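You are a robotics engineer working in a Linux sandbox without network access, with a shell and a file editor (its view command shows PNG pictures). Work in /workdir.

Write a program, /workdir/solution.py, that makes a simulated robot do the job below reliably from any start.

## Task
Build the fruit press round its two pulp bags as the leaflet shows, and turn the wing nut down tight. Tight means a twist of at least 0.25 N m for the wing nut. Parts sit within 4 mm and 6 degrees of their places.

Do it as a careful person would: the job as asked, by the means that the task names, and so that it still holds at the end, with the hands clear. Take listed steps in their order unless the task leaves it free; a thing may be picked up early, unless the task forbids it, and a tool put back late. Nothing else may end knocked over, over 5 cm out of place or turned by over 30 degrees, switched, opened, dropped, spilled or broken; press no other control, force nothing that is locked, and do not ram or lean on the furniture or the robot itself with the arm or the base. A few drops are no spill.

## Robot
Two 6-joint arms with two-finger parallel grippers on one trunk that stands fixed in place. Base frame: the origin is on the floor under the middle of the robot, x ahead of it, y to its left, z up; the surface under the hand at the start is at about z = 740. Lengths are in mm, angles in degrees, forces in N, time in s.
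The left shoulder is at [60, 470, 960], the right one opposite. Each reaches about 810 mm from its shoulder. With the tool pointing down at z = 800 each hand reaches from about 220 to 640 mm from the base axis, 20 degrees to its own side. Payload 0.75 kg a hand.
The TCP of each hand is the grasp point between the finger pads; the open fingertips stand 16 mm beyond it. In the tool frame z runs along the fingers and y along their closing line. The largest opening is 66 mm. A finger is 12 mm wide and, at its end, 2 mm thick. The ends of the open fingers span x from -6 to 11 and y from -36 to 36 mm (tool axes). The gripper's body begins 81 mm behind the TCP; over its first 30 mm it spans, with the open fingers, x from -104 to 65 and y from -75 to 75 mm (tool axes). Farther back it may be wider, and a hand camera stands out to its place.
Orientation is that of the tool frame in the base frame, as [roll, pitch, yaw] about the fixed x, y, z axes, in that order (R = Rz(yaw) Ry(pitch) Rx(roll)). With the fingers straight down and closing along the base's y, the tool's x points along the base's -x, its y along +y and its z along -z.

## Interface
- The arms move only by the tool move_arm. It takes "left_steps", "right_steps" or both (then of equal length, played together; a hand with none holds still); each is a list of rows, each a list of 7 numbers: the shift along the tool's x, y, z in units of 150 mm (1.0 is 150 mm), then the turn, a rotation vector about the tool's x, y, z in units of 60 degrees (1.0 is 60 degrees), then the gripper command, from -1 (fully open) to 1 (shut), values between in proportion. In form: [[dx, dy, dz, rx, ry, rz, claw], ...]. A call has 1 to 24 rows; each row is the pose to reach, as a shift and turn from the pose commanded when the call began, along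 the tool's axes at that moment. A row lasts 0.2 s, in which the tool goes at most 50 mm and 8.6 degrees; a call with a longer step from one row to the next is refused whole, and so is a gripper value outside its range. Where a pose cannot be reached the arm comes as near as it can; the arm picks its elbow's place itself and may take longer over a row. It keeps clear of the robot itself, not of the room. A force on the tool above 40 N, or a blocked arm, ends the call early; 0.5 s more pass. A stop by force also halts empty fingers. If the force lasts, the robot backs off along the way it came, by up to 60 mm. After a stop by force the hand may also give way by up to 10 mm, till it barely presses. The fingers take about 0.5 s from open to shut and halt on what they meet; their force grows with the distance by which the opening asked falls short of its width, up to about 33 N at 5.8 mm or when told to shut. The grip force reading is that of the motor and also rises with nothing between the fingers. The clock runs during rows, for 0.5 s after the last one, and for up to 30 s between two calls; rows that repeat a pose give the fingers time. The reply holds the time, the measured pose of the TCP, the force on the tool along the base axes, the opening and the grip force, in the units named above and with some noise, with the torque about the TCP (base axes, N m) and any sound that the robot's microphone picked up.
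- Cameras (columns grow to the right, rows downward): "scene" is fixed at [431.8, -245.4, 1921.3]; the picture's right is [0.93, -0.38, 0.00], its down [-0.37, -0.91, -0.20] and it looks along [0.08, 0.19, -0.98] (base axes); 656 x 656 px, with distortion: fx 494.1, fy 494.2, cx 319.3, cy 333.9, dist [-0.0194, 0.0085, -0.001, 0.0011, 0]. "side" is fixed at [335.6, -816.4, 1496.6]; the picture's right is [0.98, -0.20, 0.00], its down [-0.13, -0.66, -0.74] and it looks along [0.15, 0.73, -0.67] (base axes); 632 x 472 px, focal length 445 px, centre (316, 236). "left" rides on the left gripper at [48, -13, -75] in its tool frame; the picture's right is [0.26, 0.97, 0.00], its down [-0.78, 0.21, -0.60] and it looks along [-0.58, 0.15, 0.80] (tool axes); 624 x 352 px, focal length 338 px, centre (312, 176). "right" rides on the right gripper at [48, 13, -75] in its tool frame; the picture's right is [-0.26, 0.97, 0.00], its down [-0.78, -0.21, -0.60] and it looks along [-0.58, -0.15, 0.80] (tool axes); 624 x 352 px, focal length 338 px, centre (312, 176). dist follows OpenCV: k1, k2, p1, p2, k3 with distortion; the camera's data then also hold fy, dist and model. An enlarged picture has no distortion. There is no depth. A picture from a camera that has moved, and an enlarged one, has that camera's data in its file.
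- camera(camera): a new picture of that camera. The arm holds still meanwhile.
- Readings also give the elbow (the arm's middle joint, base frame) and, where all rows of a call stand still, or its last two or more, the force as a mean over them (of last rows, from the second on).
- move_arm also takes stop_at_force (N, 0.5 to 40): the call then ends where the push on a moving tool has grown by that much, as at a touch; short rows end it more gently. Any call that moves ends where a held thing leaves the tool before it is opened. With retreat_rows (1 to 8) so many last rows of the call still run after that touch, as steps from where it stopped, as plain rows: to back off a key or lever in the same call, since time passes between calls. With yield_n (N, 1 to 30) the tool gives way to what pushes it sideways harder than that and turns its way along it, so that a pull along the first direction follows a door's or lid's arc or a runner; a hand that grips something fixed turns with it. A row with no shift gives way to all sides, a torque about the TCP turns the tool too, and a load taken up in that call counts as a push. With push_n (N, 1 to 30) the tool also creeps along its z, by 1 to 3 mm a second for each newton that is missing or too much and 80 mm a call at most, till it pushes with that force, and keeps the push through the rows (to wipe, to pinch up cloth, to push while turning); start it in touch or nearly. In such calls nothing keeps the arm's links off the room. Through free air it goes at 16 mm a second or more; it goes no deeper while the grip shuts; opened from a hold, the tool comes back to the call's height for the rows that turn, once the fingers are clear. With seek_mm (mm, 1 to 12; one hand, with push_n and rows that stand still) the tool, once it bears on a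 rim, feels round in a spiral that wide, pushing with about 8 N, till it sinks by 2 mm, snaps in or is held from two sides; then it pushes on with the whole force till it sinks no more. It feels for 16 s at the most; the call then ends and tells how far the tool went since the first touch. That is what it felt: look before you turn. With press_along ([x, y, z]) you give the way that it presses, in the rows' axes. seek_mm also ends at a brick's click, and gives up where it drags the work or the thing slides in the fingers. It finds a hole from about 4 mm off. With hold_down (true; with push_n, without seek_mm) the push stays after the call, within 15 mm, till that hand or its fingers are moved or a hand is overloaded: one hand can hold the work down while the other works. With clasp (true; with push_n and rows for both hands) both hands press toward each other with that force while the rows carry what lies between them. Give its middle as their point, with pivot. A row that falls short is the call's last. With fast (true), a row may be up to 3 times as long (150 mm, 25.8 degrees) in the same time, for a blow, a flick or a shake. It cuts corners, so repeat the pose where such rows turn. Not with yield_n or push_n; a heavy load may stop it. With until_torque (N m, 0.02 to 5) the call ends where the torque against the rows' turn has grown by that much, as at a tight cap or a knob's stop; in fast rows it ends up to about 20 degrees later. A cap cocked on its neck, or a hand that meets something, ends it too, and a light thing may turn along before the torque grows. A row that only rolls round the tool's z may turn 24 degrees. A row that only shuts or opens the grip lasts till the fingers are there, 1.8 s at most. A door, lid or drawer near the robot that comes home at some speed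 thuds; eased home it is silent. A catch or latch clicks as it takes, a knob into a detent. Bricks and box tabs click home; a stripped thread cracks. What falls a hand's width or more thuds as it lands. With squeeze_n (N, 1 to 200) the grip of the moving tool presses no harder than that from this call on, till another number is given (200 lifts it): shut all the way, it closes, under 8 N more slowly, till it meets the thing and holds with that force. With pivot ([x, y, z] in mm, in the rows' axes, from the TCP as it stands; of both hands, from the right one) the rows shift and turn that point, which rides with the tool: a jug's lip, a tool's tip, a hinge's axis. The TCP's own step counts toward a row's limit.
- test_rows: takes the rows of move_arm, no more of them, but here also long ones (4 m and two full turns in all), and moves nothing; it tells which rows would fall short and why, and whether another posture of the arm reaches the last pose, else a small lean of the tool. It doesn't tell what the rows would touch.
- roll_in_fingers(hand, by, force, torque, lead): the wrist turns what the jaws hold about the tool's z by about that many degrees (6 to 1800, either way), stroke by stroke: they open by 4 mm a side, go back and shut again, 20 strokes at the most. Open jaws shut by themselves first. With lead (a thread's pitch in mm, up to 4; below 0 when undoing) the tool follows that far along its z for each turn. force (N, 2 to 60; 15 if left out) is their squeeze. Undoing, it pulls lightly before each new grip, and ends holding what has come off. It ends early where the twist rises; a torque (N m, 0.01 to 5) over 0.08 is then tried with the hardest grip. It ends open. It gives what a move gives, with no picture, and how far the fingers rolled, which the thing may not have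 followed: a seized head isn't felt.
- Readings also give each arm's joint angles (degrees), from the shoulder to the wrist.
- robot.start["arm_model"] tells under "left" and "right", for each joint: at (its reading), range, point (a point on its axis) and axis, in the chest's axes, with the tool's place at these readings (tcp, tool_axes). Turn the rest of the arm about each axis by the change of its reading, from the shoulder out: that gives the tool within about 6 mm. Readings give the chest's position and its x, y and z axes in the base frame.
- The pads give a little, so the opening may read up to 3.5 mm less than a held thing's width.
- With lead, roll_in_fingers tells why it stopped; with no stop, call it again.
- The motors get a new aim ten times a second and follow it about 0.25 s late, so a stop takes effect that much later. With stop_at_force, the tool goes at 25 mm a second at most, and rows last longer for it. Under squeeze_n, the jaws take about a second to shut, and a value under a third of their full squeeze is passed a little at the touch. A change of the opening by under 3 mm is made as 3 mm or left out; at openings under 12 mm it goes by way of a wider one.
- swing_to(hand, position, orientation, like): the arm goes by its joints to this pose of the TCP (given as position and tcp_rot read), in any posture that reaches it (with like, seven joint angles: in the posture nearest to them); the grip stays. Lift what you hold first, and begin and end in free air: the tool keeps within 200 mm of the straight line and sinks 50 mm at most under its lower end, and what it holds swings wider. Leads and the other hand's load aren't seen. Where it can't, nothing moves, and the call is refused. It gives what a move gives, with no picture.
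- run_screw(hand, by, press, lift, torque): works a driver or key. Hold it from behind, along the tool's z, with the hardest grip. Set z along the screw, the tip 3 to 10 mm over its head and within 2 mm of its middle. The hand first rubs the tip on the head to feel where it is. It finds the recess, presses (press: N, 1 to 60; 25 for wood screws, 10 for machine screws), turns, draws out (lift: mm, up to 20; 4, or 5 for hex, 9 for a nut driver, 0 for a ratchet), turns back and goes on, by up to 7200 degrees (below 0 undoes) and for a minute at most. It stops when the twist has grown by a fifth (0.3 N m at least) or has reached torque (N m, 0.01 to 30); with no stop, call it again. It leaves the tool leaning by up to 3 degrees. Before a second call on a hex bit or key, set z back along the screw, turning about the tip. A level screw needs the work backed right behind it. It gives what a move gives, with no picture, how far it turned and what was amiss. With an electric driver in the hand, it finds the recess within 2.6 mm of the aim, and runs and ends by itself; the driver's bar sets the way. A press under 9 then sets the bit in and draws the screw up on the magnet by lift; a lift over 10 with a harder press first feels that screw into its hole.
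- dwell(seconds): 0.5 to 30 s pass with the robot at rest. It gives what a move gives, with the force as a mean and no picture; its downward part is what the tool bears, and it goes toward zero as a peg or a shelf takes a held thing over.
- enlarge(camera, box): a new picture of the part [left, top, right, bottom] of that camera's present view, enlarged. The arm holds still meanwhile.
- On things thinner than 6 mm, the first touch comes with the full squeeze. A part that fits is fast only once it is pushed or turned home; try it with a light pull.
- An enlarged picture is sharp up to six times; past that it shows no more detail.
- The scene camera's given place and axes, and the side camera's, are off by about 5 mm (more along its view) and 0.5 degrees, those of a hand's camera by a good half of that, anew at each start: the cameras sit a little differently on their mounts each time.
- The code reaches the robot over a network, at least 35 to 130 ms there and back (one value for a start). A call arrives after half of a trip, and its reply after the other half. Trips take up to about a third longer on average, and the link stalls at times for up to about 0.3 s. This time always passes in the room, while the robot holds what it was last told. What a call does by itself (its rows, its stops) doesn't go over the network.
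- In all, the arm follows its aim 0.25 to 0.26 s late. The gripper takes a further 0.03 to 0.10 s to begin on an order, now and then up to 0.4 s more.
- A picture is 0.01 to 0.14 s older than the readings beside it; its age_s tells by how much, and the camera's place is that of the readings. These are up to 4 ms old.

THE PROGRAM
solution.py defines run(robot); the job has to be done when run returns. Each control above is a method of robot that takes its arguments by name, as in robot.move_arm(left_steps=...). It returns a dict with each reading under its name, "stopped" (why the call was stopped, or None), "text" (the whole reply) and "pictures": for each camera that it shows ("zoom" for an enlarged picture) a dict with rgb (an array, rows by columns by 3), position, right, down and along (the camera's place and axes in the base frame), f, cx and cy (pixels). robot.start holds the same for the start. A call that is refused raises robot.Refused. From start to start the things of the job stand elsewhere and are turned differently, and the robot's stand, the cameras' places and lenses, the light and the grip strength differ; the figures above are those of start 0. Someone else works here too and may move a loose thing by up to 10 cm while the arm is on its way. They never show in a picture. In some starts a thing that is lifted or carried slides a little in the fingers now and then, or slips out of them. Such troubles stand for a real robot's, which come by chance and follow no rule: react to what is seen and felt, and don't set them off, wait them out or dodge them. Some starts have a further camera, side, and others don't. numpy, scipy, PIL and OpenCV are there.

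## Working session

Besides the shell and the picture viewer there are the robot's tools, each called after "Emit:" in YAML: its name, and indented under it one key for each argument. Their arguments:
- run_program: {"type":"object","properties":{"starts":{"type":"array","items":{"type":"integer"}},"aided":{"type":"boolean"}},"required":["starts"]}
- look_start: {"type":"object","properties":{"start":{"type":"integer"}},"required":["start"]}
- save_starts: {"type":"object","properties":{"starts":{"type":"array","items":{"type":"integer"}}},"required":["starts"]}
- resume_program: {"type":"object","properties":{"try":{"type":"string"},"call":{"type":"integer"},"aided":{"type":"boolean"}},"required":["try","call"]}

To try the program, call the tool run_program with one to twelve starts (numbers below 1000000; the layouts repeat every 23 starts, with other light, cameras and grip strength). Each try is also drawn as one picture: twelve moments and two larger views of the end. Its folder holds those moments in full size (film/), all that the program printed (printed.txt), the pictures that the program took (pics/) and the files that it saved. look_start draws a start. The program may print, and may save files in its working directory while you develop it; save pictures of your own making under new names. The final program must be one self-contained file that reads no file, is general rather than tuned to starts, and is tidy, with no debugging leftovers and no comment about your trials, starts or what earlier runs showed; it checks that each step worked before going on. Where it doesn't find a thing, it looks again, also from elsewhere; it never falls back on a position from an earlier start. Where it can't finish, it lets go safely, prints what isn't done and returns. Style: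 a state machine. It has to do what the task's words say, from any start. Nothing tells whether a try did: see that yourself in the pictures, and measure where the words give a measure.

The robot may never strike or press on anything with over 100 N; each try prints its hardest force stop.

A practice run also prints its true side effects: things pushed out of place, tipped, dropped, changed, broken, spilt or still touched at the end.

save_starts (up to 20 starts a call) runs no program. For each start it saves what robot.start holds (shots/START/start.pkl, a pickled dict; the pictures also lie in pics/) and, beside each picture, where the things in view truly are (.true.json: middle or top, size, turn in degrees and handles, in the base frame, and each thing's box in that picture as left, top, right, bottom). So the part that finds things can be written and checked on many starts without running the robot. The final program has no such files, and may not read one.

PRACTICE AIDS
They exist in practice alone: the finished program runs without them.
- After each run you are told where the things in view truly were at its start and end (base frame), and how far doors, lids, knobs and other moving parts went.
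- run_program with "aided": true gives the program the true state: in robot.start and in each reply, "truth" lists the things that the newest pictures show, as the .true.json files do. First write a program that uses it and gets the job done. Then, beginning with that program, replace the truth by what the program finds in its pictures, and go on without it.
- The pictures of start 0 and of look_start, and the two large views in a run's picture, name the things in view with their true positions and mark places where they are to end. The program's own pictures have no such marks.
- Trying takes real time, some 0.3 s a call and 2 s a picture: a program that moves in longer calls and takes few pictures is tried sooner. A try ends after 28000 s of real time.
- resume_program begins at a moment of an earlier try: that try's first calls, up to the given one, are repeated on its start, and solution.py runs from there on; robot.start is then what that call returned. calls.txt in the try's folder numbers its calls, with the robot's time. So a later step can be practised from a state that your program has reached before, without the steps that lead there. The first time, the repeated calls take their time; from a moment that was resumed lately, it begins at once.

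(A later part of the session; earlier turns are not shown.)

```bash
cd /workdir && cat src/45_arm.py src/55_leaflet.py src/60_cell.py
```

```text
# ---------------------------------------------------------------- driving an arm

def read_pose(reply, hand):
    return pose(Rotation.from_euler("xyz", reply[f"{hand}_tcp_rot"], degrees=True).as_matrix(), reply[f"{hand}_position"])


class Slack:
    """How far the soft joints come to rest from their aim: they sag under weight and stick within a band.

    A Kalman filter for each joint follows an offset and the width of that band.
    """
    SAG = np.array([0, 0.135, 0.11, 0.2, 0.1, 0.2])
    SOFTNESS = np.degrees(1 / np.array([65, 120, 150, 20, 60, 15]))
    NOISE = np.array([0.07, 0.14, 0.22, 0.14, 0.2, 0.25])
    DRIFT = np.array([0.0003, 0.002, 0.002, 0.001, 0.001, 0.001])

    def __init__(self, hand):
        self.hand, self.weight = hand, 0.0
        self.state = np.column_stack([np.zeros(6), [0.12, 0.85, 0.35, 0.33, 0.33, 0.2]])
        self.covariance = np.array([spread([sigma, sigma]) for sigma in self.NOISE])

    def carry(self, weight):
        self.covariance[:, 0, 0] += (self.SOFTNESS * [0, 2, 1, 0.3, 0.5, 0.1] * (weight - self.weight)) ** 2
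        self.weight = weight

    def ways(self, change):
        return np.clip(change / self.NOISE, -1, 1)

    def lag(self, q, change):
        """Reading minus aim, at the end of a change of the joints."""
        own = gravity(self.hand, q)
        sag = self.SAG * own + self.SOFTNESS * (gravity(self.hand, q, self.weight) - own)
        return sag + self.state[:, 0] - self.state[:, 1] * self.ways(change)

    def strain(self, q, force):
        """How far beyond the readings q the joints have to aim to exert a force (base frame)."""
        return self.SOFTNESS * np.degrees((force[..., None, :] @ jacobian(self.hand, q)[..., :3, :])[..., 0, :]) / 1000

    def learn(self, aim, q, change, travel):
        self.covariance[:, 0, 0] += np.minimum(self.DRIFT * travel, self.NOISE) ** 2 + (0.25 * self.NOISE) ** 2
        row = np.column_stack([np.ones(6), -self.ways(change)])
        gain = (self.covariance @ row[..., None])[..., 0]
        variance = (gain * row).sum(1) + self.NOISE ** 2
        moved = np.abs(change) > self.NOISE
        self.state += gain * (moved * (q - aim - self.lag(q, change)) / variance)[:, None]
        self.covariance -= gain[:, :, None] * gain[:, None] * (moved / variance)[:, None, None]


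class Arm:
    """One arm with its gripper and camera. What it holds is load, a Part whose pose is in the tool frame."""

    def __init__(self, robot, hand):
        self.robot, self.hand = robot, hand
        self.aim = read_pose(robot.start, hand)
        self.calibration = Calibration(hand, inv(self.aim) @ camera_pose(robot.start["pictures"][hand]))
        self.slack, self.claw, self.load, self.width, self.push = Slack(hand), -1.0, None, 0.0, 0 * Z
        self.sample = View.of(robot.start["pictures"][hand], np.eye(4))
        self.read(robot.start)

    def read(self, reply):
        rough = np.delete(reply[f"{self.hand}_joint angles"], 2)
        self.q = joints_near(self.hand, rough, read_pose(reply, self.hand))
        self.opening = reply[f"{self.hand}_opening"]

    @property
    def tool(self):
        return self.calibration.tool(self.q)

    @property
    def shoulder(self):
        return self.calibration.frames(self.q)[0][:3, 3]

    @property
    def parked(self):
        return np.abs(joints_near(self.hand, self.q, self.aim) - PARKED).max() < 5

    @property
    def held(self):
        """The load where it is in the world."""
        return Part(self.load.kind, self.tool @ self.load.pose)

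    def hold(self, load):
        self.load = load
        self.slack.carry(load.kind.weight if load else 0.0)

    def solids(self, q=None, opening=None):
        """The arm's bodies, without its load."""
        frames = self.calibration.frames(self.q if q is None else q)
        hand = finger_solids(self.opening if opening is None else opening) + HAND_SOLID
        return hand.at(frames[6]) + FOREARM_SOLID.at(frames[2]) + UPPER_ARM_SOLID.at(frames[1])

    def room(self, q, obstacles, most=30.0):
        """How far the hand, its load and the forearm are from the obstacles at the readings q."""
        frames = self.calibration.frames(q)
        points = [hand_points(frames[6], self.opening), apply(frames[2], FOREARM_BALLS[:, :3])]
        radii = [HAND_BALLS[:, 3], FOREARM_BALLS[:, 3]]
        if self.load:
            points.append(apply(frames[6] @ self.load.pose, self.load.kind.dots))
            radii.append(np.zeros(len(self.load.kind.dots)))
        return obstacles.gap(np.concatenate(points, -2), np.concatenate(radii), most).min(-1)

    def joints(self, T, near):
        """The readings for a tool pose, in the wrist posture of the readings near."""
        both = self.calibration.joints(T)
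        apart = np.nan_to_num(np.abs(both - near).max(-1), nan=np.inf)
        if apart.min() > 90:
            raise OutOfReach(f"a pose is out of the {self.hand} arm's reach")
        return both[apart.argmin()]

    def follow(self, tools, near):
        """The readings for a row of tool poses, beginning near the readings given."""
        return list(itertools.accumulate(tools, lambda q, T: self.joints(T, q), initial=near))[1:]

    def swing(self, *stops):
        """Goes through the readings stops by the joints."""
        aims = [joints_near(self.hand, self.q, self.aim)]
        for before, q in zip([self.q, *stops], stops):
            aim, last = q - self.slack.lag(q, q - before), aims[-1]
            if last[4] * aim[4] < 0:
                parts = (last[4] - np.sign(last[4]) * np.array([14, -14])) / (last[4] - aim[4])
                near, far = last + np.outer(parts.clip(0, 1), aim - last)
                self.play(forward(self.hand, np.vstack([aims, self.leg(last, near)])[1:]))
                self.pass_straight_wrist(near, far)
                aims = [far]
            aims += [*self.leg(aims[-1], aim), aim]
        self.play(forward(self.hand, np.array(aims[1:])))
        if (np.abs(self.q - stops[-1]) > [25, 12, 12, 12, 12, 25]).any():
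            raise Trouble(f"the {self.hand} arm did not get where it was sent")

    def leg(self, start, end):
        """Joint angles from start to end, in steps that a row can make."""
        way = forward(self.hand, np.linspace(start, end, 41))
        steps = np.linalg.norm(twist(inv(way[:-1]) @ way[1:]).reshape(-1, 2, 3), axis=2)
        return np.linspace(start, end, int(max((40 * steps / [46, 8]).max(), np.abs(end - start).max() / 12)) + 2)[1:]

    def pass_straight_wrist(self, start, end):
        """Bends the wrist over to its other side, which tool poses alone do not make sure of."""
        T = forward(self.hand, end)
        try:
            reply = self.robot.swing_to(hand=self.hand, position=T[:3, 3].tolist(), like=np.insert(end, 2, 0).tolist(),
                                        orientation=Rotation.from_matrix(T[:3, :3]).as_euler("xyz", degrees=True).tolist())
        except self.robot.Refused:
            self.play(forward(self.hand, self.leg(start, end)))
        else:
            self.conclude(reply, T)

    def conclude(self, reply, aim):
        """Takes in the reply to a move; after a stop the arm aims at where it is."""
        self.read(reply)
        self.aim = forward(self.hand, self.q) if reply["stopped"] else aim
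        if reply["stopped"]:
            raise Stopped(f"the {self.hand} arm stopped: {reply['stopped']}")

    def play(self, aims, **options):
        """Sends the tool through aims (base frame), one for each row."""
        rows = int(max(np.linalg.norm(twist(inv(self.aim) @ aims[0]).reshape(2, 3), axis=1) / [48, 8.3])) + 1
        aims = np.vstack([between(self.aim, aims[0], np.arange(1, rows + 1) / rows), aims[1:]])
        for some in np.split(aims, range(24, len(aims), 24)):
            steps = np.c_[twist(inv(self.aim) @ some) / [150, 150, 150, 60, 60, 60], np.full(len(some), self.claw)]
            self.conclude(self.robot.move_arm(**{f"{self.hand}_steps": steps.tolist()}, **options), some[-1])

    def glide(self, *tools, pace=14.0, spin=4.0, free=True, forces=None, **options):
        """Moves the tool on straight lines through world poses, by up to pace mm and spin degrees a row.
        Free: it touches nothing. forces: what it is to exert at each of the poses."""
        path, changes, pushes, here = [self.q], [], [self.push], self.tool
        for T, force in zip(tools, np.broadcast_to(0.0 if forces is None else forces, (len(tools), 3))):
            step, first = twist(inv(here) @ T), len(path) - 1
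            count = int((np.linalg.norm([step[:3], step[3:], force - pushes[-1]], axis=1) / [pace, spin, 2.5]).max()) + 1
            pushes += list(np.linspace(pushes[-1], force, count + 1)[1:])
            for stop in between(here, T, np.arange(1, count + 1) / count):
                path.append(self.joints(stop, path[-1]))
                changes.append(path[-1] - path[max(first, len(path) - 1 - int(20 / pace + 1))])
            here = T
        q = np.array(path[1:])
        aims = q - self.slack.lag(q, np.array(changes)) + self.slack.strain(q, pushes[1:] @ self.calibration.base[:3, :3])
        self.push = 0 * Z
        self.play(forward(self.hand, np.vstack([aims, aims[-1]])), **options)
        self.push = pushes[-1]
        if free and forces is None:
            self.slack.learn(aims[-1], self.q, changes[-1], np.abs(path[-1] - path[0]).sum())

    def miss(self, T, point):
        """Where a point (tool frame) is, from where it would be with the tool at T."""
        return (self.tool - T)[:3] @ np.append(point, 1)

    def settle(self, T, point, tolerance, tries=4, height=0.4):
        """Aims at T again until a point (tool frame) is near enough; height tells how much its height counts."""
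        for _ in range(tries):
            if np.linalg.norm(self.miss(T, point) * [1, 1, height]) < tolerance:
                break
            self.glide(T)

    def lower(self, T, point):
        """Lowers the tool to T, pushing a little where it stays high; tells whether a point (tool frame) got there."""
        push = 0.0
        for _ in range(3):
            self.glide(shift(-push * Z) @ T, pace=7, free=False)
            miss = self.miss(T, point)
            if not 2.5 < miss[2] < 9:
                break
            push += min(miss[2], 5)
        return miss[2] < 3.5 and np.hypot(*miss[:2]) < 7

    def set_jaws(self, opening):
        claw, aims = float(np.clip(1 - 2 * opening / FULL_OPENING, -1, 1)), np.array([self.aim] * 2)
        if claw != self.claw or abs(opening - self.opening) > 3:
            self.claw = claw
            try:
                self.play(aims, squeeze_n=200)
            except Stopped:
                self.play(aims)

    def sight(self, tool, opening, part, cover):
        """How many stretches of a part's edges the camera would see with the tool at a pose."""
        self.sample.T, self.sample.cover = tool @ self.calibration.mount, finger_solids(opening).grown(2).at(tool)
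        return self.sample.shown(part.edges, cover + part.core).sum()

    def picture(self, cover=Solids()):
        """A view from the hand's camera, placed by the calibration."""
        picture = self.robot.camera(camera=self.hand)["pictures"][self.hand]
        self.q = joints_near(self.hand, self.q, camera_pose(picture) @ inv(self.calibration.given_mount))
        view = View.of(picture, np.eye(4))
        view.q, view.opening, view.others = self.q, self.opening, cover
        return self.place(view)

    def place(self, view):
        """Gives one of this arm's views the pose that the calibration expects."""
        view.T, view.doubt = self.calibration.expect(view.q)
        view.cover = finger_solids(view.opening).grown(2).at(self.calibration.tool(view.q)) + view.others
        return view

    def calibrate(self, view, built, cover=Solids()):
        """Learns from the fixed things in one of this arm's views; tells whether it showed them clearly."""
        fit = locate_camera(self.place(view), built, cover)
        if fit:
            self.calibration.learn(view.q, view.T, fit.information)
            view.cover = finger_solids(view.opening).grown(2).at(view.T @ inv(self.calibration.mount)) + view.others
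        return fit is not None


# ---------------------------------------------------------------- the leaflet

def about_spindle(angle, radius, height):
    return turn(Z, angle) @ shift((radius, 0, height))


LEAFLET = [
    Job(SLEEVE, about_spindle(0, 0, 858), 164, [(3, 0), (25, -1.5), (50, -4)], 0.8),
    *(Job(STAVE, about_spindle(angle, 58.3, 852), 27, [(2, 0), (12, -1), (16, -3)], 0.7)
      for angle in (18, -18, 54, -54, 90, -90, 126, -126, 162, -162)),
    Job(HOOP, about_spindle(0, 0, 907), 15, [(0, 0), (4, -1), (8, -2)], 0.8),
    *(Job(BAG, about_spindle(angle, 31.2, 861), 99, [(28, 0), (36, -1), (48, -3)], 1.0) for angle in (0, 180)),
    *(Job(BOARD, about_spindle(angle, 30.2, 915), 13, [(1, 0), (4, -1), (7, -2.5)], 0.8) for angle in (90, -90)),
    *(Job(BLOCK, about_spindle(angle, 21.5, 938), 3, [(0, 0)], 0.8) for angle in (0, 180)),
    Job(PLATE, about_spindle(0, 0, 956), 32, [(0, 0), (5, -1)], 0.8),
    Job(NUT, about_spindle(np.arange(0, 180, 30), 0, 987.2), 8, [(2, 0)], 0.6),
]


# ---------------------------------------------------------------- the bench as the robot knows it

# Where the left camera looks at the bench from, and at what (base frame); the right one mirrors it.
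LOOKOUTS = np.array([
    [(400, 170, 1090), (540, 20, 800)], [(500, 270, 1050), (540, 50, 790)], [(300, 120, 1030), (470, 40, 780)],
    [(400, 290, 1050), (370, 100, 755)], [(330, 260, 1050), (400, 420, 755)], [(470, 330, 1050), (610, 450, 755)],
    [(540, 400, 1030), (630, 220, 755)]], float)
UNKNOWN = Solids.box((-300, 400), (-620, 620), (TABLE, 890))
CLEAR_FIT = 0.5


class Cell:
    """The two arms, the scene camera, and the parts that lie loose or are built in, the base first."""

    def __init__(self, robot):
        self.robot, self.arms = robot, [Arm(robot, hand) for hand in HANDS]
        self.loose, self.built, self.stands = [], [Part(BASE, np.eye(4))], RACK_SOLID
        self.scene = self.close_up = None

    @property
    def press(self):
        return self.built[0].pose

    @property
    def cover(self):
        return RACK_SOLID + bodies(self.built)

    def other(self, arm):
        return self.arms[arm is self.arms[0]]

    def obstacles(self, but=None):
        return self.stands + bodies(part for part in self.loose + self.built if part is not but)

    # Moving

    def go(self, arm, q, extra=Solids()):
        """Swings an arm to the readings q, clear of everything; tells whether there was a way."""
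        other = self.other(arm)
        extra = extra + other.solids() + (other.held.solids if other.load else Solids())
        stops = route(arm, q, self.obstacles() + GROUND + extra)
        if stops:
            arm.swing(*stops)
        return stops is not None

    def park(self, arm, extra=Solids()):
        if not arm.parked and not self.go(arm, PARKED, extra):
            raise Trouble(f"the {arm.hand} arm has no way back")

    def travel(self, arm, q, later=(), extra=Solids()):
        """Swings an arm to the readings q; parks the other if it is in the way of this or of later postures."""
        other = self.other(arm)
        if arm.room(np.array([q, *later]), other.solids()).min() < 25 or not self.go(arm, q, extra):
            self.park(other, extra)
            if not self.go(arm, q, extra):
                raise Trouble(f"the {arm.hand} arm finds no way to its work")

    # Looking

    def zoom(self, point, half, cover=Solids()):
        """An enlarged view from the scene camera that reaches half mm to each side of a point."""
        whole = self.robot.start["pictures"]["scene"]
        local = apply(inv(self.scene), point[None])[0] / [1, 1, whole["f"]]
        half, size = half / local[2], np.array(whole["rgb"].shape[1::-1])
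        middle = np.clip(local[:2] / local[2] + (whole["cx"], whole["cy"]), half, size - half)
        picture = self.robot.enlarge(camera="scene", box=[*map(float, middle - half), *map(float, middle + half)])
        view = View.of(picture["pictures"]["zoom"], self.scene, cover)
        view.doubt = spread([0.6, 0.6, 1.5, 0.03, 0.03, 0.1])
        return view

    def find_press(self):
        """Clears the view and sets up the world frame."""
        for arm in self.arms:
            arm.swing(PARKED)
        height, width = self.robot.start["pictures"]["scene"]["rgb"].shape[:2]
        picture = self.robot.enlarge(camera="scene", box=[0, 0, width, height])["pictures"]["zoom"]
        base = find_kit(picture)
        self.scene, self.stands = base @ camera_pose(picture), RACK_SOLID + FURNITURE + TRUNK.at(base)
        for arm in self.arms:
            arm.calibration.base = base

    def overhead(self):
        tiles = [self.zoom(np.array([x, y, MAT]), 205) for y in (-420, -140, 140, 420) for x in (-130, 120)]
        top = View.overhead(tiles, (-300, 290), (-640, 640))
        before, top.doubt = top.T, spread([12, 12, 8, 0.5, 0.5, 0.6])
        if not locate_camera(top, self.built):
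            raise Trouble("the scene camera does not show the press clearly")
        self.scene = top.T @ inv(before) @ self.scene
        return top

    def press_zoom(self, cover):
        """An enlarged view of the press. The first places that view for good; later ones follow the press
        if it has been pushed."""
        view = self.zoom(890 * Z, 140, cover)
        if not self.close_up:
            locate_camera(view, self.built)
            self.close_up = view.T, view.doubt
        view.T, view.doubt = self.close_up[0], np.zeros((6, 6))
        for sigma, coarse in ((1.5, (3, 2)), (18, (16, 10, 6, 3, 2))):
            fit = Fit(BASE.edges, self.press, [view], self.press, spread([sigma, sigma, 0.01, 0.01, 0.01, sigma / 2]),
                      bodies(self.built[1:]), BASE.core).solve(coarse, count=240, keep=2)
            if fit.count < 40 or fit.quality > 0.7:
                break
        if fit.count >= 40 and fit.quality > 0.7 and np.linalg.norm(fit.d) > 0.7:
            push = fit.pose @ inv(self.press)
            for part in self.built:
                part.pose = push @ part.pose
        view.doubt = self.close_up[1]
        return view

    def look_round(self, arm, lookouts):
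        """Views of the bench from near some lookouts; each calibrates the arm further."""
        views, missed = [], []
        near = np.array(list(itertools.product((0, -35, -70), (0, 35, -35), (0, -30))), float)
        for eye, target in lookouts:
            q = viewpoint(arm, eye + near, target, lambda place: -np.linalg.norm(place - eye) / 25, self.obstacles() + UNKNOWN)
            if q is not None and self.go(arm, q, UNKNOWN):
                arm.glide(arm.calibration.tool(q) @ shift(4 * Z))
                views.append(arm.picture())
                missed += [views[-1]] * (not arm.calibrate(views[-1], self.built))
        self.park(arm, UNKNOWN)
        for view in missed:
            arm.calibrate(view, self.built)
        if len(arm.calibration.sightings) < 3:
            raise Trouble(f"the {arm.hand} camera does not show the press clearly")
        return views

    def survey(self, offset, spot=None):
        """Finds the loose parts anew, all over the bench or round a spot; offset shifts the lookouts."""
        for arm in self.arms:
            self.park(arm)
        if self.close_up:
            self.press_zoom(Solids())
        top = self.overhead()
        if not self.close_up:
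            self.press_zoom(Solids())
        lookouts = np.array([apply(arm.calibration.base, (LOOKOUTS + [offset, 0 * offset]) * [1, SIDE[arm.hand], 1])
                             for arm in self.arms])
        wanted = np.ones(lookouts.shape[:2], bool)
        if spot is not None:
            eyes, targets = lookouts[:, :, 0], lookouts[:, :, 1]
            cost = angle_between(targets - eyes, spot - eyes) + np.linalg.norm(spot - eyes, axis=2) / 10
            wanted = cost <= np.sort(cost, None)[3]
            targets += (spot - targets) * 0.6
        views = [view for arm, some, chosen in zip(self.arms, lookouts, wanted) for view in self.look_round(arm, some[chosen])]
        self.loose = Finder(top, views, self.built).find(self.loose)

    def watch(self, arm, points, cover, keep_off, extra=Solids()):
        """Brings an arm's camera to where it sees most of some points, well clear of keep_off."""
        target, elevations = points.mean(0), np.radians([25, 40, 55, 70])
        ways = (AROUND[:, None] * np.cos(elevations)[:, None] + np.outer(np.sin(elevations), Z)).reshape(-1, 3)

        def worth(eye):
            return (12 * (1 - cover.hide(points, eye).mean()) - np.linalg.norm(eye - target) / 40
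                    - 4 * abs(unit(eye - target)[2] - 0.7))

        q = viewpoint(arm, target + np.vstack([200 * ways, 260 * ways, 330 * ways]), target, worth,
                      self.obstacles() + keep_off + extra, 1.5)
        if q is not None:
            arm.set_jaws(FULL_OPENING)
            if self.go(arm, q, extra):
                arm.glide(arm.calibration.tool(q) @ shift(3 * Z))

    def press_views(self, load=Solids()):
        """Views of the press from all cameras that face it, placed by the fixed things in them."""
        views = [self.press_zoom(Solids.union(arm.solids() for arm in self.arms).grown(2) + load)]
        views[0].cover = Solids.union(arm.solids() for arm in self.arms).grown(2)
        for arm in self.arms:
            camera = arm.tool @ arm.calibration.mount
            if angle_between(camera[:3, 2], 900 * Z - camera[:3, 3]) < 75 and not arm.parked:
                views.append(arm.picture(self.other(arm).solids()))
                arm.calibrate(views[-1], self.built, load)
        return views

    def measure(self, part, views, frame, sigmas, wide, cover, others=()):
        """The part as the views show it. Beforehand it is known to within sigmas along a frame's axes;
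        if it does not show there, it is sought at some other poses and within wide."""
        def fit(start, scatter, coarse, count):
            fit = Fit(part.kind.edges, start, views, frame, spread(scatter), cover, part.kind.core).solve(coarse, count=count)
            return Part(part.kind, fit.pose, fit.quality / part.kind.contrast)

        best = fit(part.pose, sigmas, (4, 3, 2), 240)
        for search in [*((T, sigmas, (4, 3, 2), 240) for T in others), (part.pose, wide, (10, 6, 4, 3, 2), 960)]:
            if best.quality < 0.68:
                seen = fit(*search)
                best = seen if seen.quality > best.quality + (0.09 if best.quality > CLEAR_FIT else 0.03) else best
        return best
```

```bash
cd /workdir && cat src/70_skills.py src/75_nut.py
```

```text
# ---------------------------------------------------------------- handling parts

# How far off a part may be at first and at worst: on the bench, in the other hand, in the jaws, in the press.
ON_BENCH = (2.5, 2.5, 2, 2.5, 2.5, 3), (10, 10, 4, 6, 6, 12)
OFFERED = (2, 2, 2, 2.5, 2.5, 2.5), (6, 6, 6, 10, 10, 10)
IN_JAWS = (2.5, 1.5, 2.5, 3, 4, 3), (7, 3, 7, 9, 18, 9)
JUST_SEEN = (1.5, 1.5, 1.5, 1.5, 2, 1.5), (5, 3, 5, 5, 15, 5)
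IN_PLACE = (2, 2, 2, 2, 2, 3), (7, 7, 14, 10, 10, 10)
# How far off a part may be that has slipped in the jaws, and a stave in its slot.
ASTRAY, LEANING = (8, 2, 8, 5, 7, 5), (1.5, 1.5, 0.5, 1.5, 1.5, 2)
# How far a bag drifts away from the hand as it drops into the press.
DRIFT = 1.2
# The parts that can be shifted once they lie in the press, and the misfit up to which a part sits well.
SHIFTABLE, WELL = (BAG, BOARD, BLOCK), 0.7


def check_hold(arm):
    """Makes sure that the load is still between the jaws."""
    if arm.opening < 4:
        kind = arm.load.kind
        arm.hold(None)
        raise Trouble(f"the {kind.name} has left the {arm.hand} hand")


def close_in(cell, taking, sigmas, cover):
    """From the outer end of its way in, an arm comes up to the part, measuring it as it goes.
    The farther the part seems to be from where it was, the more clearly it has to show."""
    arm, part, views = taking.arm, taking.part, []
    guess, obstacles = Part(part.kind, part.pose), cell.obstacles(part)
    for offset in taking.way.shifts[::-1]:
        arm.glide(shift(offset) @ taking.tool)
        views.append(arm.picture(cover))
        views[-1].doubt = Calibration.SCATTER
        seen = cell.measure(guess, views, shift(guess.middle), *sigmas, obstacles)
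        found = seen.quality > CLEAR_FIT + np.interp(np.linalg.norm(seen.middle - guess.middle), (10, 20), (0, 0.2))
        if found:
            part.pose = seen.pose
    if not found:
        raise Trouble(f"the {part.kind.name} is not where it was")
    if (obstacles + cover).gap(hand_points(taking.tool, taking.opening), HAND_BALLS[:, 3], 0).min() < -4:
        raise Trouble(f"the {part.kind.name} lies otherwise than it seemed")
    arm.settle(shift(taking.way.shifts[0]) @ taking.tool, PAD, 3.0, 3, 1.0)
    arm.glide(taking.tool, pace=10)


def take(cell, taking, sigmas, cover):
    """An arm closes in on the part and grips it."""
    arm, part = taking.arm, taking.part
    close_in(cell, taking, sigmas, cover)
    arm.settle(taking.tool, PAD, 1.5, 2)
    if np.linalg.norm(arm.miss(taking.tool, PAD)) > 7:
        raise Trouble(f"the {arm.hand} hand meets something on its way to the {part.kind.name}")
    grasp = inv(part.pose) @ arm.tool
    arm.set_jaws(0)
    arm.width = taking.width
    if not -8 < arm.opening - arm.width < 9:
        raise Trouble(f"the {arm.hand} hand did not get hold of the {part.kind.name}")
    arm.hold(Part(part.kind, inv(grasp)))


def load_views(cell, arm):
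    """Views of the load from the hand's own camera and from the scene camera."""
    check_hold(arm)
    other = cell.other(arm).solids()
    views = [arm.picture(other), cell.zoom(arm.held.middle, 120, (arm.solids() + other).grown(3))]
    views[0].doubt, views[1].doubt = np.zeros((6, 6)), 4 * views[1].doubt
    return views


def seat(arm, T):
    """Notes that the load is at the world pose T."""
    arm.load.pose, arm.width = inv(arm.tool) @ T, max(arm.width, arm.opening + 1)
    # A block's two sides differ by less than a picture shows; the opening tells which one the jaws hold.
    if arm.load.kind is BLOCK and (arm.opening > 22.1) != (abs(arm.load.pose[1, 2]) > 0.7):
        arm.load.pose = arm.load.pose @ turn(Y, 90)


def look_in_hand(cell, arm, grasp=None):
    """Finds how the load sits in the jaws, which may have squared it to a grasp.
    Tells whether it shows clearly, and much as it was when they shut."""
    views, before = load_views(cell, arm), arm.load.pose
    expected = Part(arm.load.kind, arm.tool @ (before if grasp is None else inv(grasp)))
    seen = cell.measure(expected, views, arm.tool @ shift(PAD), *IN_JAWS, Solids())
    seat(arm, seen.pose if seen.quality > CLEAR_FIT else expected.pose)
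    return seen.quality > CLEAR_FIT and gone(arm.tool @ before, seen.pose) < 12


def examine(cell, arm):
    """Holds the load out in two postures, and finds it however it has swivelled or slid in the jaws."""
    cell.park(cell.other(arm))
    tools, q = plan_showing(arm, cell.obstacles())
    cell.travel(arm, q)
    views = []
    for tool in tools:
        before = arm.tool
        arm.glide(tool, spin=7)
        for view in views:
            view.move(arm.tool @ inv(before))
        views += load_views(cell, arm)
    kind, pad = arm.load.kind, arm.tool @ shift(PAD)
    fits = {angle: Fit(kind.edges, pad @ turn(Y, angle) @ inv(pad) @ arm.held.pose, views, pad, spread(ASTRAY),
                       body=kind.core).solve((6, 4, 3, 2), count=480, keep=2) for angle in range(-180, 180, 15)}
    worth = {fit: fit.merit - 0.2 * fit.count - abs(angle) / 25 for angle, fit in fits.items()
             if HAND_SOLID.distance(apply(inv(arm.tool) @ fit.pose, kind.dots), 0).min() > -3}
    best = max(worth, key=worth.get, default=None)
    if not best or best.quality < CLEAR_FIT * kind.contrast:
        raise Trouble(f"the {kind.name} does not show clearly in the hand")
    seat(arm, best.pose)


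def back_off(cell, arm, liked, extra=Solids()):
    """Moves an arm, with its load, out of a tight spot."""
    way = way_out(arm, arm.tool, arm.q, arm.opening, cell.obstacles() + extra, liked, arm.load)
    try:
        arm.glide(*(way.outward(arm.tool) if way else [shift(50 * unit(liked[0])) @ arm.tool]))
    except OutOfReach:
        arm.swing(arm.q + 7 * LIFT)


def pick(cell, taking):
    """Picks a part up; tells whether it sits in the jaws as planned."""
    arm = taking.arm
    arm.set_jaws(taking.opening)
    cell.travel(arm, taking.way.q[-1], taking.way.q)
    take(cell, taking, ON_BENCH, cell.other(arm).solids())
    cell.loose.remove(taking.part)
    back_off(cell, arm, [Z])
    return look_in_hand(cell, arm, taking.grasp)


def hover(cell, nudge, sigmas):
    """Brings the fingertips to just off the part."""
    arm = nudge.arm
    arm.set_jaws(nudge.opening)
    cell.travel(arm, nudge.way.q[-1], nudge.way.q)
    close_in(cell, nudge, sigmas, cell.other(arm).solids())
    arm.settle(nudge.tool, FINGERTIP, 1.5, 2)


def nudge_part(cell, nudge):
    """Slides a part along the bench, or stands it up."""
    arm, part = nudge.arm, nudge.part
    change = nudge.outcome @ inv(part.pose)
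    hover(cell, nudge, ON_BENCH)
    arm.glide(*shift(nudge.shifts) @ nudge.tool, pace=6, forces=nudge.forces)
    part.pose, part.quality = change @ part.pose, 0.0
    back_off(cell, arm, backward(arm.tool))


def adjust(cell, nudge, goal):
    """Drags a part in the press to its goal, aiming farther and farther till the fingertips have got there."""
    arm, part = nudge.arm, nudge.part
    hover(cell, nudge, IN_PLACE)
    arm.glide(shift(nudge.shifts[0]) @ nudge.tool, pace=6, forces=nudge.forces[0])
    tip = apply(arm.tool, FINGERTIP[None])
    aim = there = shift((apply(goal @ inv(part.pose), tip) - tip)[0] * [1, 1, 0]) @ arm.tool
    for _ in range(12):
        arm.glide(aim, forces=nudge.forces[0])
        miss = arm.miss(there, FINGERTIP) * [1, 1, 0]
        if np.linalg.norm(miss) < 0.8:
            break
        aim = shift(-miss) @ aim
    arm.glide(arm.tool, forces=nudge.forces[0])
    arm.glide(arm.tool, shift(HOVER * Z) @ arm.tool, forces=0 * Z)
    back_off(cell, arm, backward(arm.tool))


def hand_over(cell, giver, q, taking):
    """The giver holds its load out at the readings q, and the other arm takes it; tells whether it sits as planned."""
    taker = taking.arm
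    if giver.room(q, taker.solids()) < 25:
        cell.park(taker)
    cell.travel(giver, q)
    giver.glide(giver.calibration.tool(q))
    if not look_in_hand(cell, giver):
        raise Trouble(f"the {giver.load.kind.name} has moved in the hand")
    taking.part.pose = giver.held.pose
    taker.set_jaws(taking.opening)
    if not cell.go(taker, taking.way.q[-1]):
        raise Trouble(f"the {taker.hand} arm finds no way to the other hand")
    try:
        take(cell, taking, OFFERED, giver.solids())
    finally:
        giver.load.pose = inv(giver.tool) @ taking.part.pose
    giver.hold(None)
    giver.set_jaws(giver.width + 2 * STAND_OFF)
    back_off(cell, giver, backward(giver.tool)[1:], taker.solids() + taker.held.solids)
    taker.glide(taker.tool)
    return look_in_hand(cell, taker, taking.grasp)


def measure_load(cell, arm, sigmas):
    """Finds the load next to the press, so that the arm's readings tell where it is; gives the views."""
    check_hold(arm)
    views = cell.press_views(arm.held.solids)
    seen = cell.measure(arm.held, views, arm.tool @ shift(PAD), *sigmas, cell.cover)
    if seen.quality < CLEAR_FIT:
        raise Trouble(f"the {seen.kind.name} does not show clearly in the hand")
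    arm.load.pose = inv(arm.tool) @ seen.pose
    return views


def standing_out(cell, views, cover):
    """The directions from the spindle to the staves, first to the one whose top stands out farthest."""
    def reach(stave):
        others = cover + bodies(part for part in cell.built if part is not stave)
        fit = Fit(STAVE.edges, stave.pose, views, shift(stave.middle), spread(LEANING), others, STAVE.core)
        corners = apply(inv(cell.press) @ fit.solve((4, 3, 2), count=240).pose, STAVE.corners)
        return np.hypot(*corners[corners[:, 2] > stave.middle[2], :2].T).max()

    staves = sorted((part for part in cell.built if part.kind is STAVE), key=reach, reverse=True)
    return [unit((stave.middle - cell.press[:3, 3]) * [1, 1, 0]) for stave in staves]


def gather_staves(arm, tool, way, beyond):
    """Brings the hoop down tilted, outside of the stave in the direction way, draws that stave inward,
    and levels the hoop over the others. With the tool at tool, the hoop would be in its place."""
    middle = (tool @ arm.load.pose)[:3, 3]
    for tilt, offset, height in ((6, 4.5, 26), (6, 4.5, 16), (6, -beyond, 16), (0, -beyond, 10)):
        T = shift(middle + offset * way + height * Z) @ turn(np.cross(Z, way), tilt) @ shift(-middle) @ tool
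        arm.glide(T, pace=5, spin=2, free=tilt > 0)
        if tilt:
            arm.settle(T, arm.load.middle, 1.3, 2, 0.6)


def let_go(arm, putting):
    arm.hold(None)
    arm.set_jaws(arm.width + 2 * LET_GO)
    arm.glide(*putting.way_back.outward(arm.tool))


def put(cell, arm, job, putting, placed):
    """Sets the load into its place, trying again where it catches, and lets it go; placed is the part there."""
    kind, other, place = job.kind, cell.other(arm), inv(cell.press) @ putting.goal
    foot = -np.ptp(apply(place, kind.corners)[:, 2]) / 2 * place[2, :3]

    def tool_at(height, offset=0.0):
        return shift(height * Z + offset) @ cell.press @ place @ inv(arm.load.pose)

    def load_point(point):
        return apply(arm.load.pose, point[None])[0]

    sweep = [*putting.way_in.q, *putting.way_back.q]
    poised = Part(kind, shift(job.poised * Z) @ putting.goal)
    cell.travel(arm, putting.way_in.q[-1], sweep)
    edges = poised.edges.points
    cell.watch(other, edges[np.argsort(edges[:, 2])[:2 * len(edges) // 3]][::2],
               cell.cover + arm.solids(arm.joints(tool_at(job.poised), sweep[0])),
               Solids.union(arm.solids(q) for q in sweep) + poised.solids + arm.held.solids)
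    arm.glide(tool_at(job.poised + 4, putting.way_in.shifts[1]))
    planned = arm.load.pose
    measure_load(cell, arm, IN_JAWS)
    if gone(planned, arm.load.pose) > 10:
        raise Trouble(f"the {kind.name} has moved in the hand")
    arm.glide(tool_at(job.poised + 4, putting.way_in.shifts[0]), tool_at(job.poised + 4))
    first = max(job.entry - 12, putting.drop)
    for attempt in range(6):
        views, dither = measure_load(cell, arm, JUST_SEEN), 0.4 * attempt * heading(137 * attempt)
        if kind is HOOP and attempt != 2:
            gather_staves(arm, tool_at(0), standing_out(cell, views, arm.held.solids)[attempt // 4], 0.5 * attempt)
        else:
            arm.glide(tool_at(job.poised, dither))
            arm.settle(tool_at(job.poised, dither), load_point(foot), job.play)
        heights = np.linspace(first, putting.drop, 1 + int(np.ceil((first - putting.drop) / 45)))
        if all(arm.lower(tool_at(height, dither), load_point(foot)) for height in heights):
            measure_load(cell, arm, JUST_SEEN)
            miss = arm.miss(tool_at(putting.drop), load_point(foot))
            if miss[2] < 4 and np.hypot(*miss[:2]) < 4:
                if kind is BAG:
                    arm.settle(tool_at(putting.drop, -DRIFT * unit(arm.tool[:3, 2] * [1, 1, 0])), load_point(foot), 1.0, 2)
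                placed.pose = cell.press @ place
                return let_go(arm, putting)
        arm.glide(tool_at(job.poised + 4), free=False)
    raise Trouble(f"the {kind.name} does not go into its place")


def lay_down(cell, arm):
    """Sets the load on a free spot of the mat: handily if it can, else as it hangs under the hand."""
    kind = arm.load.kind
    hanging = kind.resting(-arm.load.pose[2, :3])
    for rest in (kind.rests[0], hanging, *kind.rests[1:3], shift(15 * Z) @ hanging):
        job = laying(arm, kind, rest, cell.obstacles())
        putting = plan_putting(arm, arm.load, arm.width, job, cell.obstacles())
        if putting:
            break
    else:
        raise Trouble(f"the {kind.name} cannot be laid down as it is held")
    tool = putting.goal @ inv(arm.load.pose)
    cell.travel(arm, putting.way_in.q[-1], putting.way_in.q)
    poised = shift(job.poised * Z) @ tool
    arm.glide(*putting.way_in.outward(poised)[::-1], poised)
    arm.glide(shift(putting.drop * Z) @ tool, pace=7, free=False)
    laid = Part(kind, shift(putting.goal[2, 3] * Z - arm.held.middle[2] * Z) @ arm.held.pose)
    cell.loose.append(laid)
    let_go(arm, putting)
    return laid


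def misfit(seen, goal):
    """How far a part is off its goal, in units of what is allowed: along the level, and out of it.
    Heights show least well, and a ring may have any turn."""
    x, y, z, roll, pitch, yaw = twist(shift(-goal[:3, 3]) @ seen.pose @ pose(goal[:3, :3].T))
    yaw = 0 if seen.kind in (SLEEVE, HOOP, NUT) else abs(yaw)
    return max(np.hypot(x, y) / 4, yaw / 6), max((abs(z) - 0.7) / 4, np.hypot(roll, pitch) / 6)


def inspect(cell, part):
    """The part as it sits at or near its place in the press. While it does not seem to sit well,
    each arm in turn takes a closer look."""
    place = inv(cell.press) @ part.pose
    others = turn(Z, np.array([30, 60, 90, 120, 150])) if part.kind is NUT else np.zeros((0, 4, 4))
    for arm in (None, *sorted(cell.arms, key=lambda arm: -arm.tool[0, 3])):
        if arm:
            cell.park(cell.other(arm), part.solids)
            cell.watch(arm, part.edges.points[::2], cell.cover, Solids(), part.solids)
        views = cell.press_views(part.solids)
        part.pose = cell.press @ place
        seen = cell.measure(part, views, shift(part.middle), *IN_PLACE, cell.cover, part.pose @ others)
        if seen.quality > CLEAR_FIT and max(misfit(seen, part.pose)) < (1 if arm else WELL):
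            break
    return seen


# ---------------------------------------------------------------- turning the wing nut

CRANK_RADIUS, CRANK_HEIGHT = 36.0, 11.5
# The height of the nut's middle at the end of the thread, and how much thread one stroke of cranking may need.
SEAT, STROKE = 976.35, 1.45
# The twist asked for (N m), with a margin over what counts as tight, and the angle of one twist of the hand.
TIGHT, TWIST = 0.4, 70.0


def look_at_nut(cell, turned):
    """Measures the nut, which should have gone clockwise by an angle; gives the angle that it went."""
    nut = cell.built[-1]
    before = inv(cell.press) @ nut.pose
    nut.pose = nut.pose @ turn(Z, -turned)
    views = cell.press_views()
    seen = cell.measure(nut, views, shift(nut.middle), (0.7, 0.7, 1.2, 0.5, 0.5, 8), (1, 1, 2, 0.5, 0.5, 45),
                        bodies(cell.built[:-1]))
    if seen.quality < CLEAR_FIT:
        raise Trouble("the nut does not show clearly")
    nut.pose = seen.pose
    went = azimuth(before[:, 0]) - azimuth((inv(cell.press) @ nut.pose)[:, 0])
    return turned + (went - turned + 90) % 180 - 90


def crank_path(arm, nut, pitch, flip, swing):
    """Tool poses by which the shut fingers push a wing from the arm's side of the spindle to the far side,
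    swinging round with it by up to an angle; gives them with the angle that the nut turns."""
    home, end = azimuth(arm.shoulder - nut.middle), -110 - 0.8 * swing
    wing = (azimuth(nut.pose[:, 0]) - home - end - 25) % 180 + end + 25
    angles = np.append(np.linspace(wing + 38, end, 12), end + 18)
    tips = nut.middle + CRANK_RADIUS * heading(home + angles) + CRANK_HEIGHT * Z
    tools = shift(tips) @ pointing(home + np.interp(angles, (end, end + 205), (-swing, 30)), pitch, flip) @ shift(-PAD - Z)
    return np.array([shift(38 * Z) @ tools[0], *tools, shift(38 * Z) @ tools[-1]]), wing - end + 15


def longest_stroke(arm, middle, style):
    return crank_path(arm, Part(NUT, shift(middle) @ turn(Z, azimuth(arm.shoulder - middle) + 94 - 0.8 * style[2])), *style)[0]


def plan_cranking(cell):
    """The arm and style for cranking, with the readings at the end of a stroke."""
    styles = list(itertools.product((0, 10, 20, 30), (0, 180), (50, 35, 20)))
    options, middle = [], cell.built[-1].middle - 14 * Z
    for arm in cell.arms:
        paths = np.array([longest_stroke(arm, middle, style)[::-1] for style in styles])
        scores, q = appraise(arm, paths, 0.0, cell.obstacles(cell.built[-1]))
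        options += [(scores[i] + styles[i][2] / 15, arm, styles[i], q[i]) for i in ranked(scores, 6)]
    if not options:
        raise Trouble("no hand can crank the nut")
    return max(options, key=lambda option: option[0])[1:]


def thread_left(cell):
    """How far the nut can still go down."""
    plate, nut = cell.built[-2:]
    return nut.middle[2] - max(SEAT, plate.middle[2] + 19.5)


def watch_nut(cell, arm, sweep, at):
    """Brings the other arm's camera to the nut, out of the way of an arm's postures sweep; at is the
    posture in which the arm will be for the pictures."""
    cell.watch(cell.other(arm), cell.built[-1].edges.points[::3], bodies(cell.built[:-1]) + arm.solids(at),
               Solids.union(arm.solids(q) for q in sweep))


def crank_nut(cell):
    """Spins the nut down with a fingertip, half a turn a stroke, as long as it follows freely."""
    arm, style, q = plan_cranking(cell)
    nut = cell.built[-1]
    sweep = arm.follow(longest_stroke(arm, nut.middle, style)[::-2], q)
    arm.set_jaws(0)
    cell.travel(arm, sweep[0], sweep)
    watch_nut(cell, arm, sweep, sweep[0])
    look_at_nut(cell, 0)
    for _ in range(16):
        if thread_left(cell) <= STROKE:
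            break
        path, angle = crank_path(arm, nut, *style)
        arm.glide(path[0], pace=25, spin=7)
        arm.glide(*path[1:], spin=7, free=False)
        if look_at_nut(cell, angle) < max(angle - 45, 10):
            break


def plan_twisting(cell):
    """The best arm and grasp to twist the nut by its hub, with the way in and the angle that the hand can go."""
    nut, options = cell.built[-1], []
    styles = list(itertools.product((0, 180), (0, 12, -12), (0, 10, 20, 35, 50), (0, 180), (0, 4)))
    grasps = np.array([shift(height * Z) @ pointing(side + askew, pitch, flip) @ shift(-PAD)
                       for side, askew, pitch, flip, height in styles])
    for arm, angle in itertools.product(cell.arms, np.linspace(TWIST, 20, 6)):
        tools = nut.pose @ turn(Z, np.linspace(0, -angle, 7)) @ grasps[:, None]
        scores, q = appraise(arm, tools, 44.0, cell.obstacles(nut))
        scores -= 0.1 * np.abs(styles)[:, 1]
        options += [(scores[i] + angle / 8, arm, tools[i], q[i], angle) for i in ranked(scores, 2)]
    for _, arm, tools, q, angle in sorted(options, key=lambda option: -option[0]):
        way = way_out(arm, tools[0], q, 44.0, cell.obstacles(), [Z])
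        if way:
            return arm, inv(nut.pose) @ tools[0], way, angle
    raise Trouble("no hand can grip the nut")


def twist_nut(cell):
    """Grips the nut's hub and twists it as far as the hand can go, or till it is tight: then the jaws slide
    on the hub and bear on the wings. Gives the angles that the hand and the nut went, and whether the torque
    ended the twist."""
    arm, grasp, way, angle = plan_twisting(cell)
    nut, turns = cell.built[-1], turn(Z, -np.linspace(4, angle, 23))
    arm.set_jaws(44)
    sweep = [*arm.follow(nut.pose @ turns[::4] @ grasp, way.q[0]), *way.q]
    cell.travel(arm, way.q[-1], sweep)
    watch_nut(cell, arm, sweep, way.q[1])
    arm.glide(shift(way.shifts[0]) @ nut.pose @ grasp)
    look_at_nut(cell, 0)
    start = shift(nut.middle) @ turn(Z, azimuth(nut.pose[:, 0]))
    arm.settle(shift(way.shifts[0]) @ start @ grasp, PAD, 3.0, 3, 1.0)
    arm.glide(start @ grasp, pace=10)
    arm.settle(start @ grasp, PAD, 1.2)
    arm.set_jaws(0)
    if abs(arm.opening - 34) > 6:
        raise Trouble("the hand did not get hold of the nut")
    gripped, resisted = arm.tool, False
    tools = start @ turns @ inv(start) @ gripped
    try:
        arm.glide(tools[0], spin=2, free=False)
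        arm.glide(*tools[1:], spin=6, free=False, until_torque=TIGHT)
    except Stopped as stop:
        resisted = "torque" in str(stop)
    turned = -twist(arm.tool @ inv(gripped))[5]
    if resisted or arm.opening > 35:
        arm.glide(start @ turn(Z, 4) @ inv(start) @ arm.tool, free=False)
    arm.set_jaws(max(arm.opening, 34) + 12)
    back_off(cell, arm, [Z])
    return turned, look_at_nut(cell, turned), resisted
```

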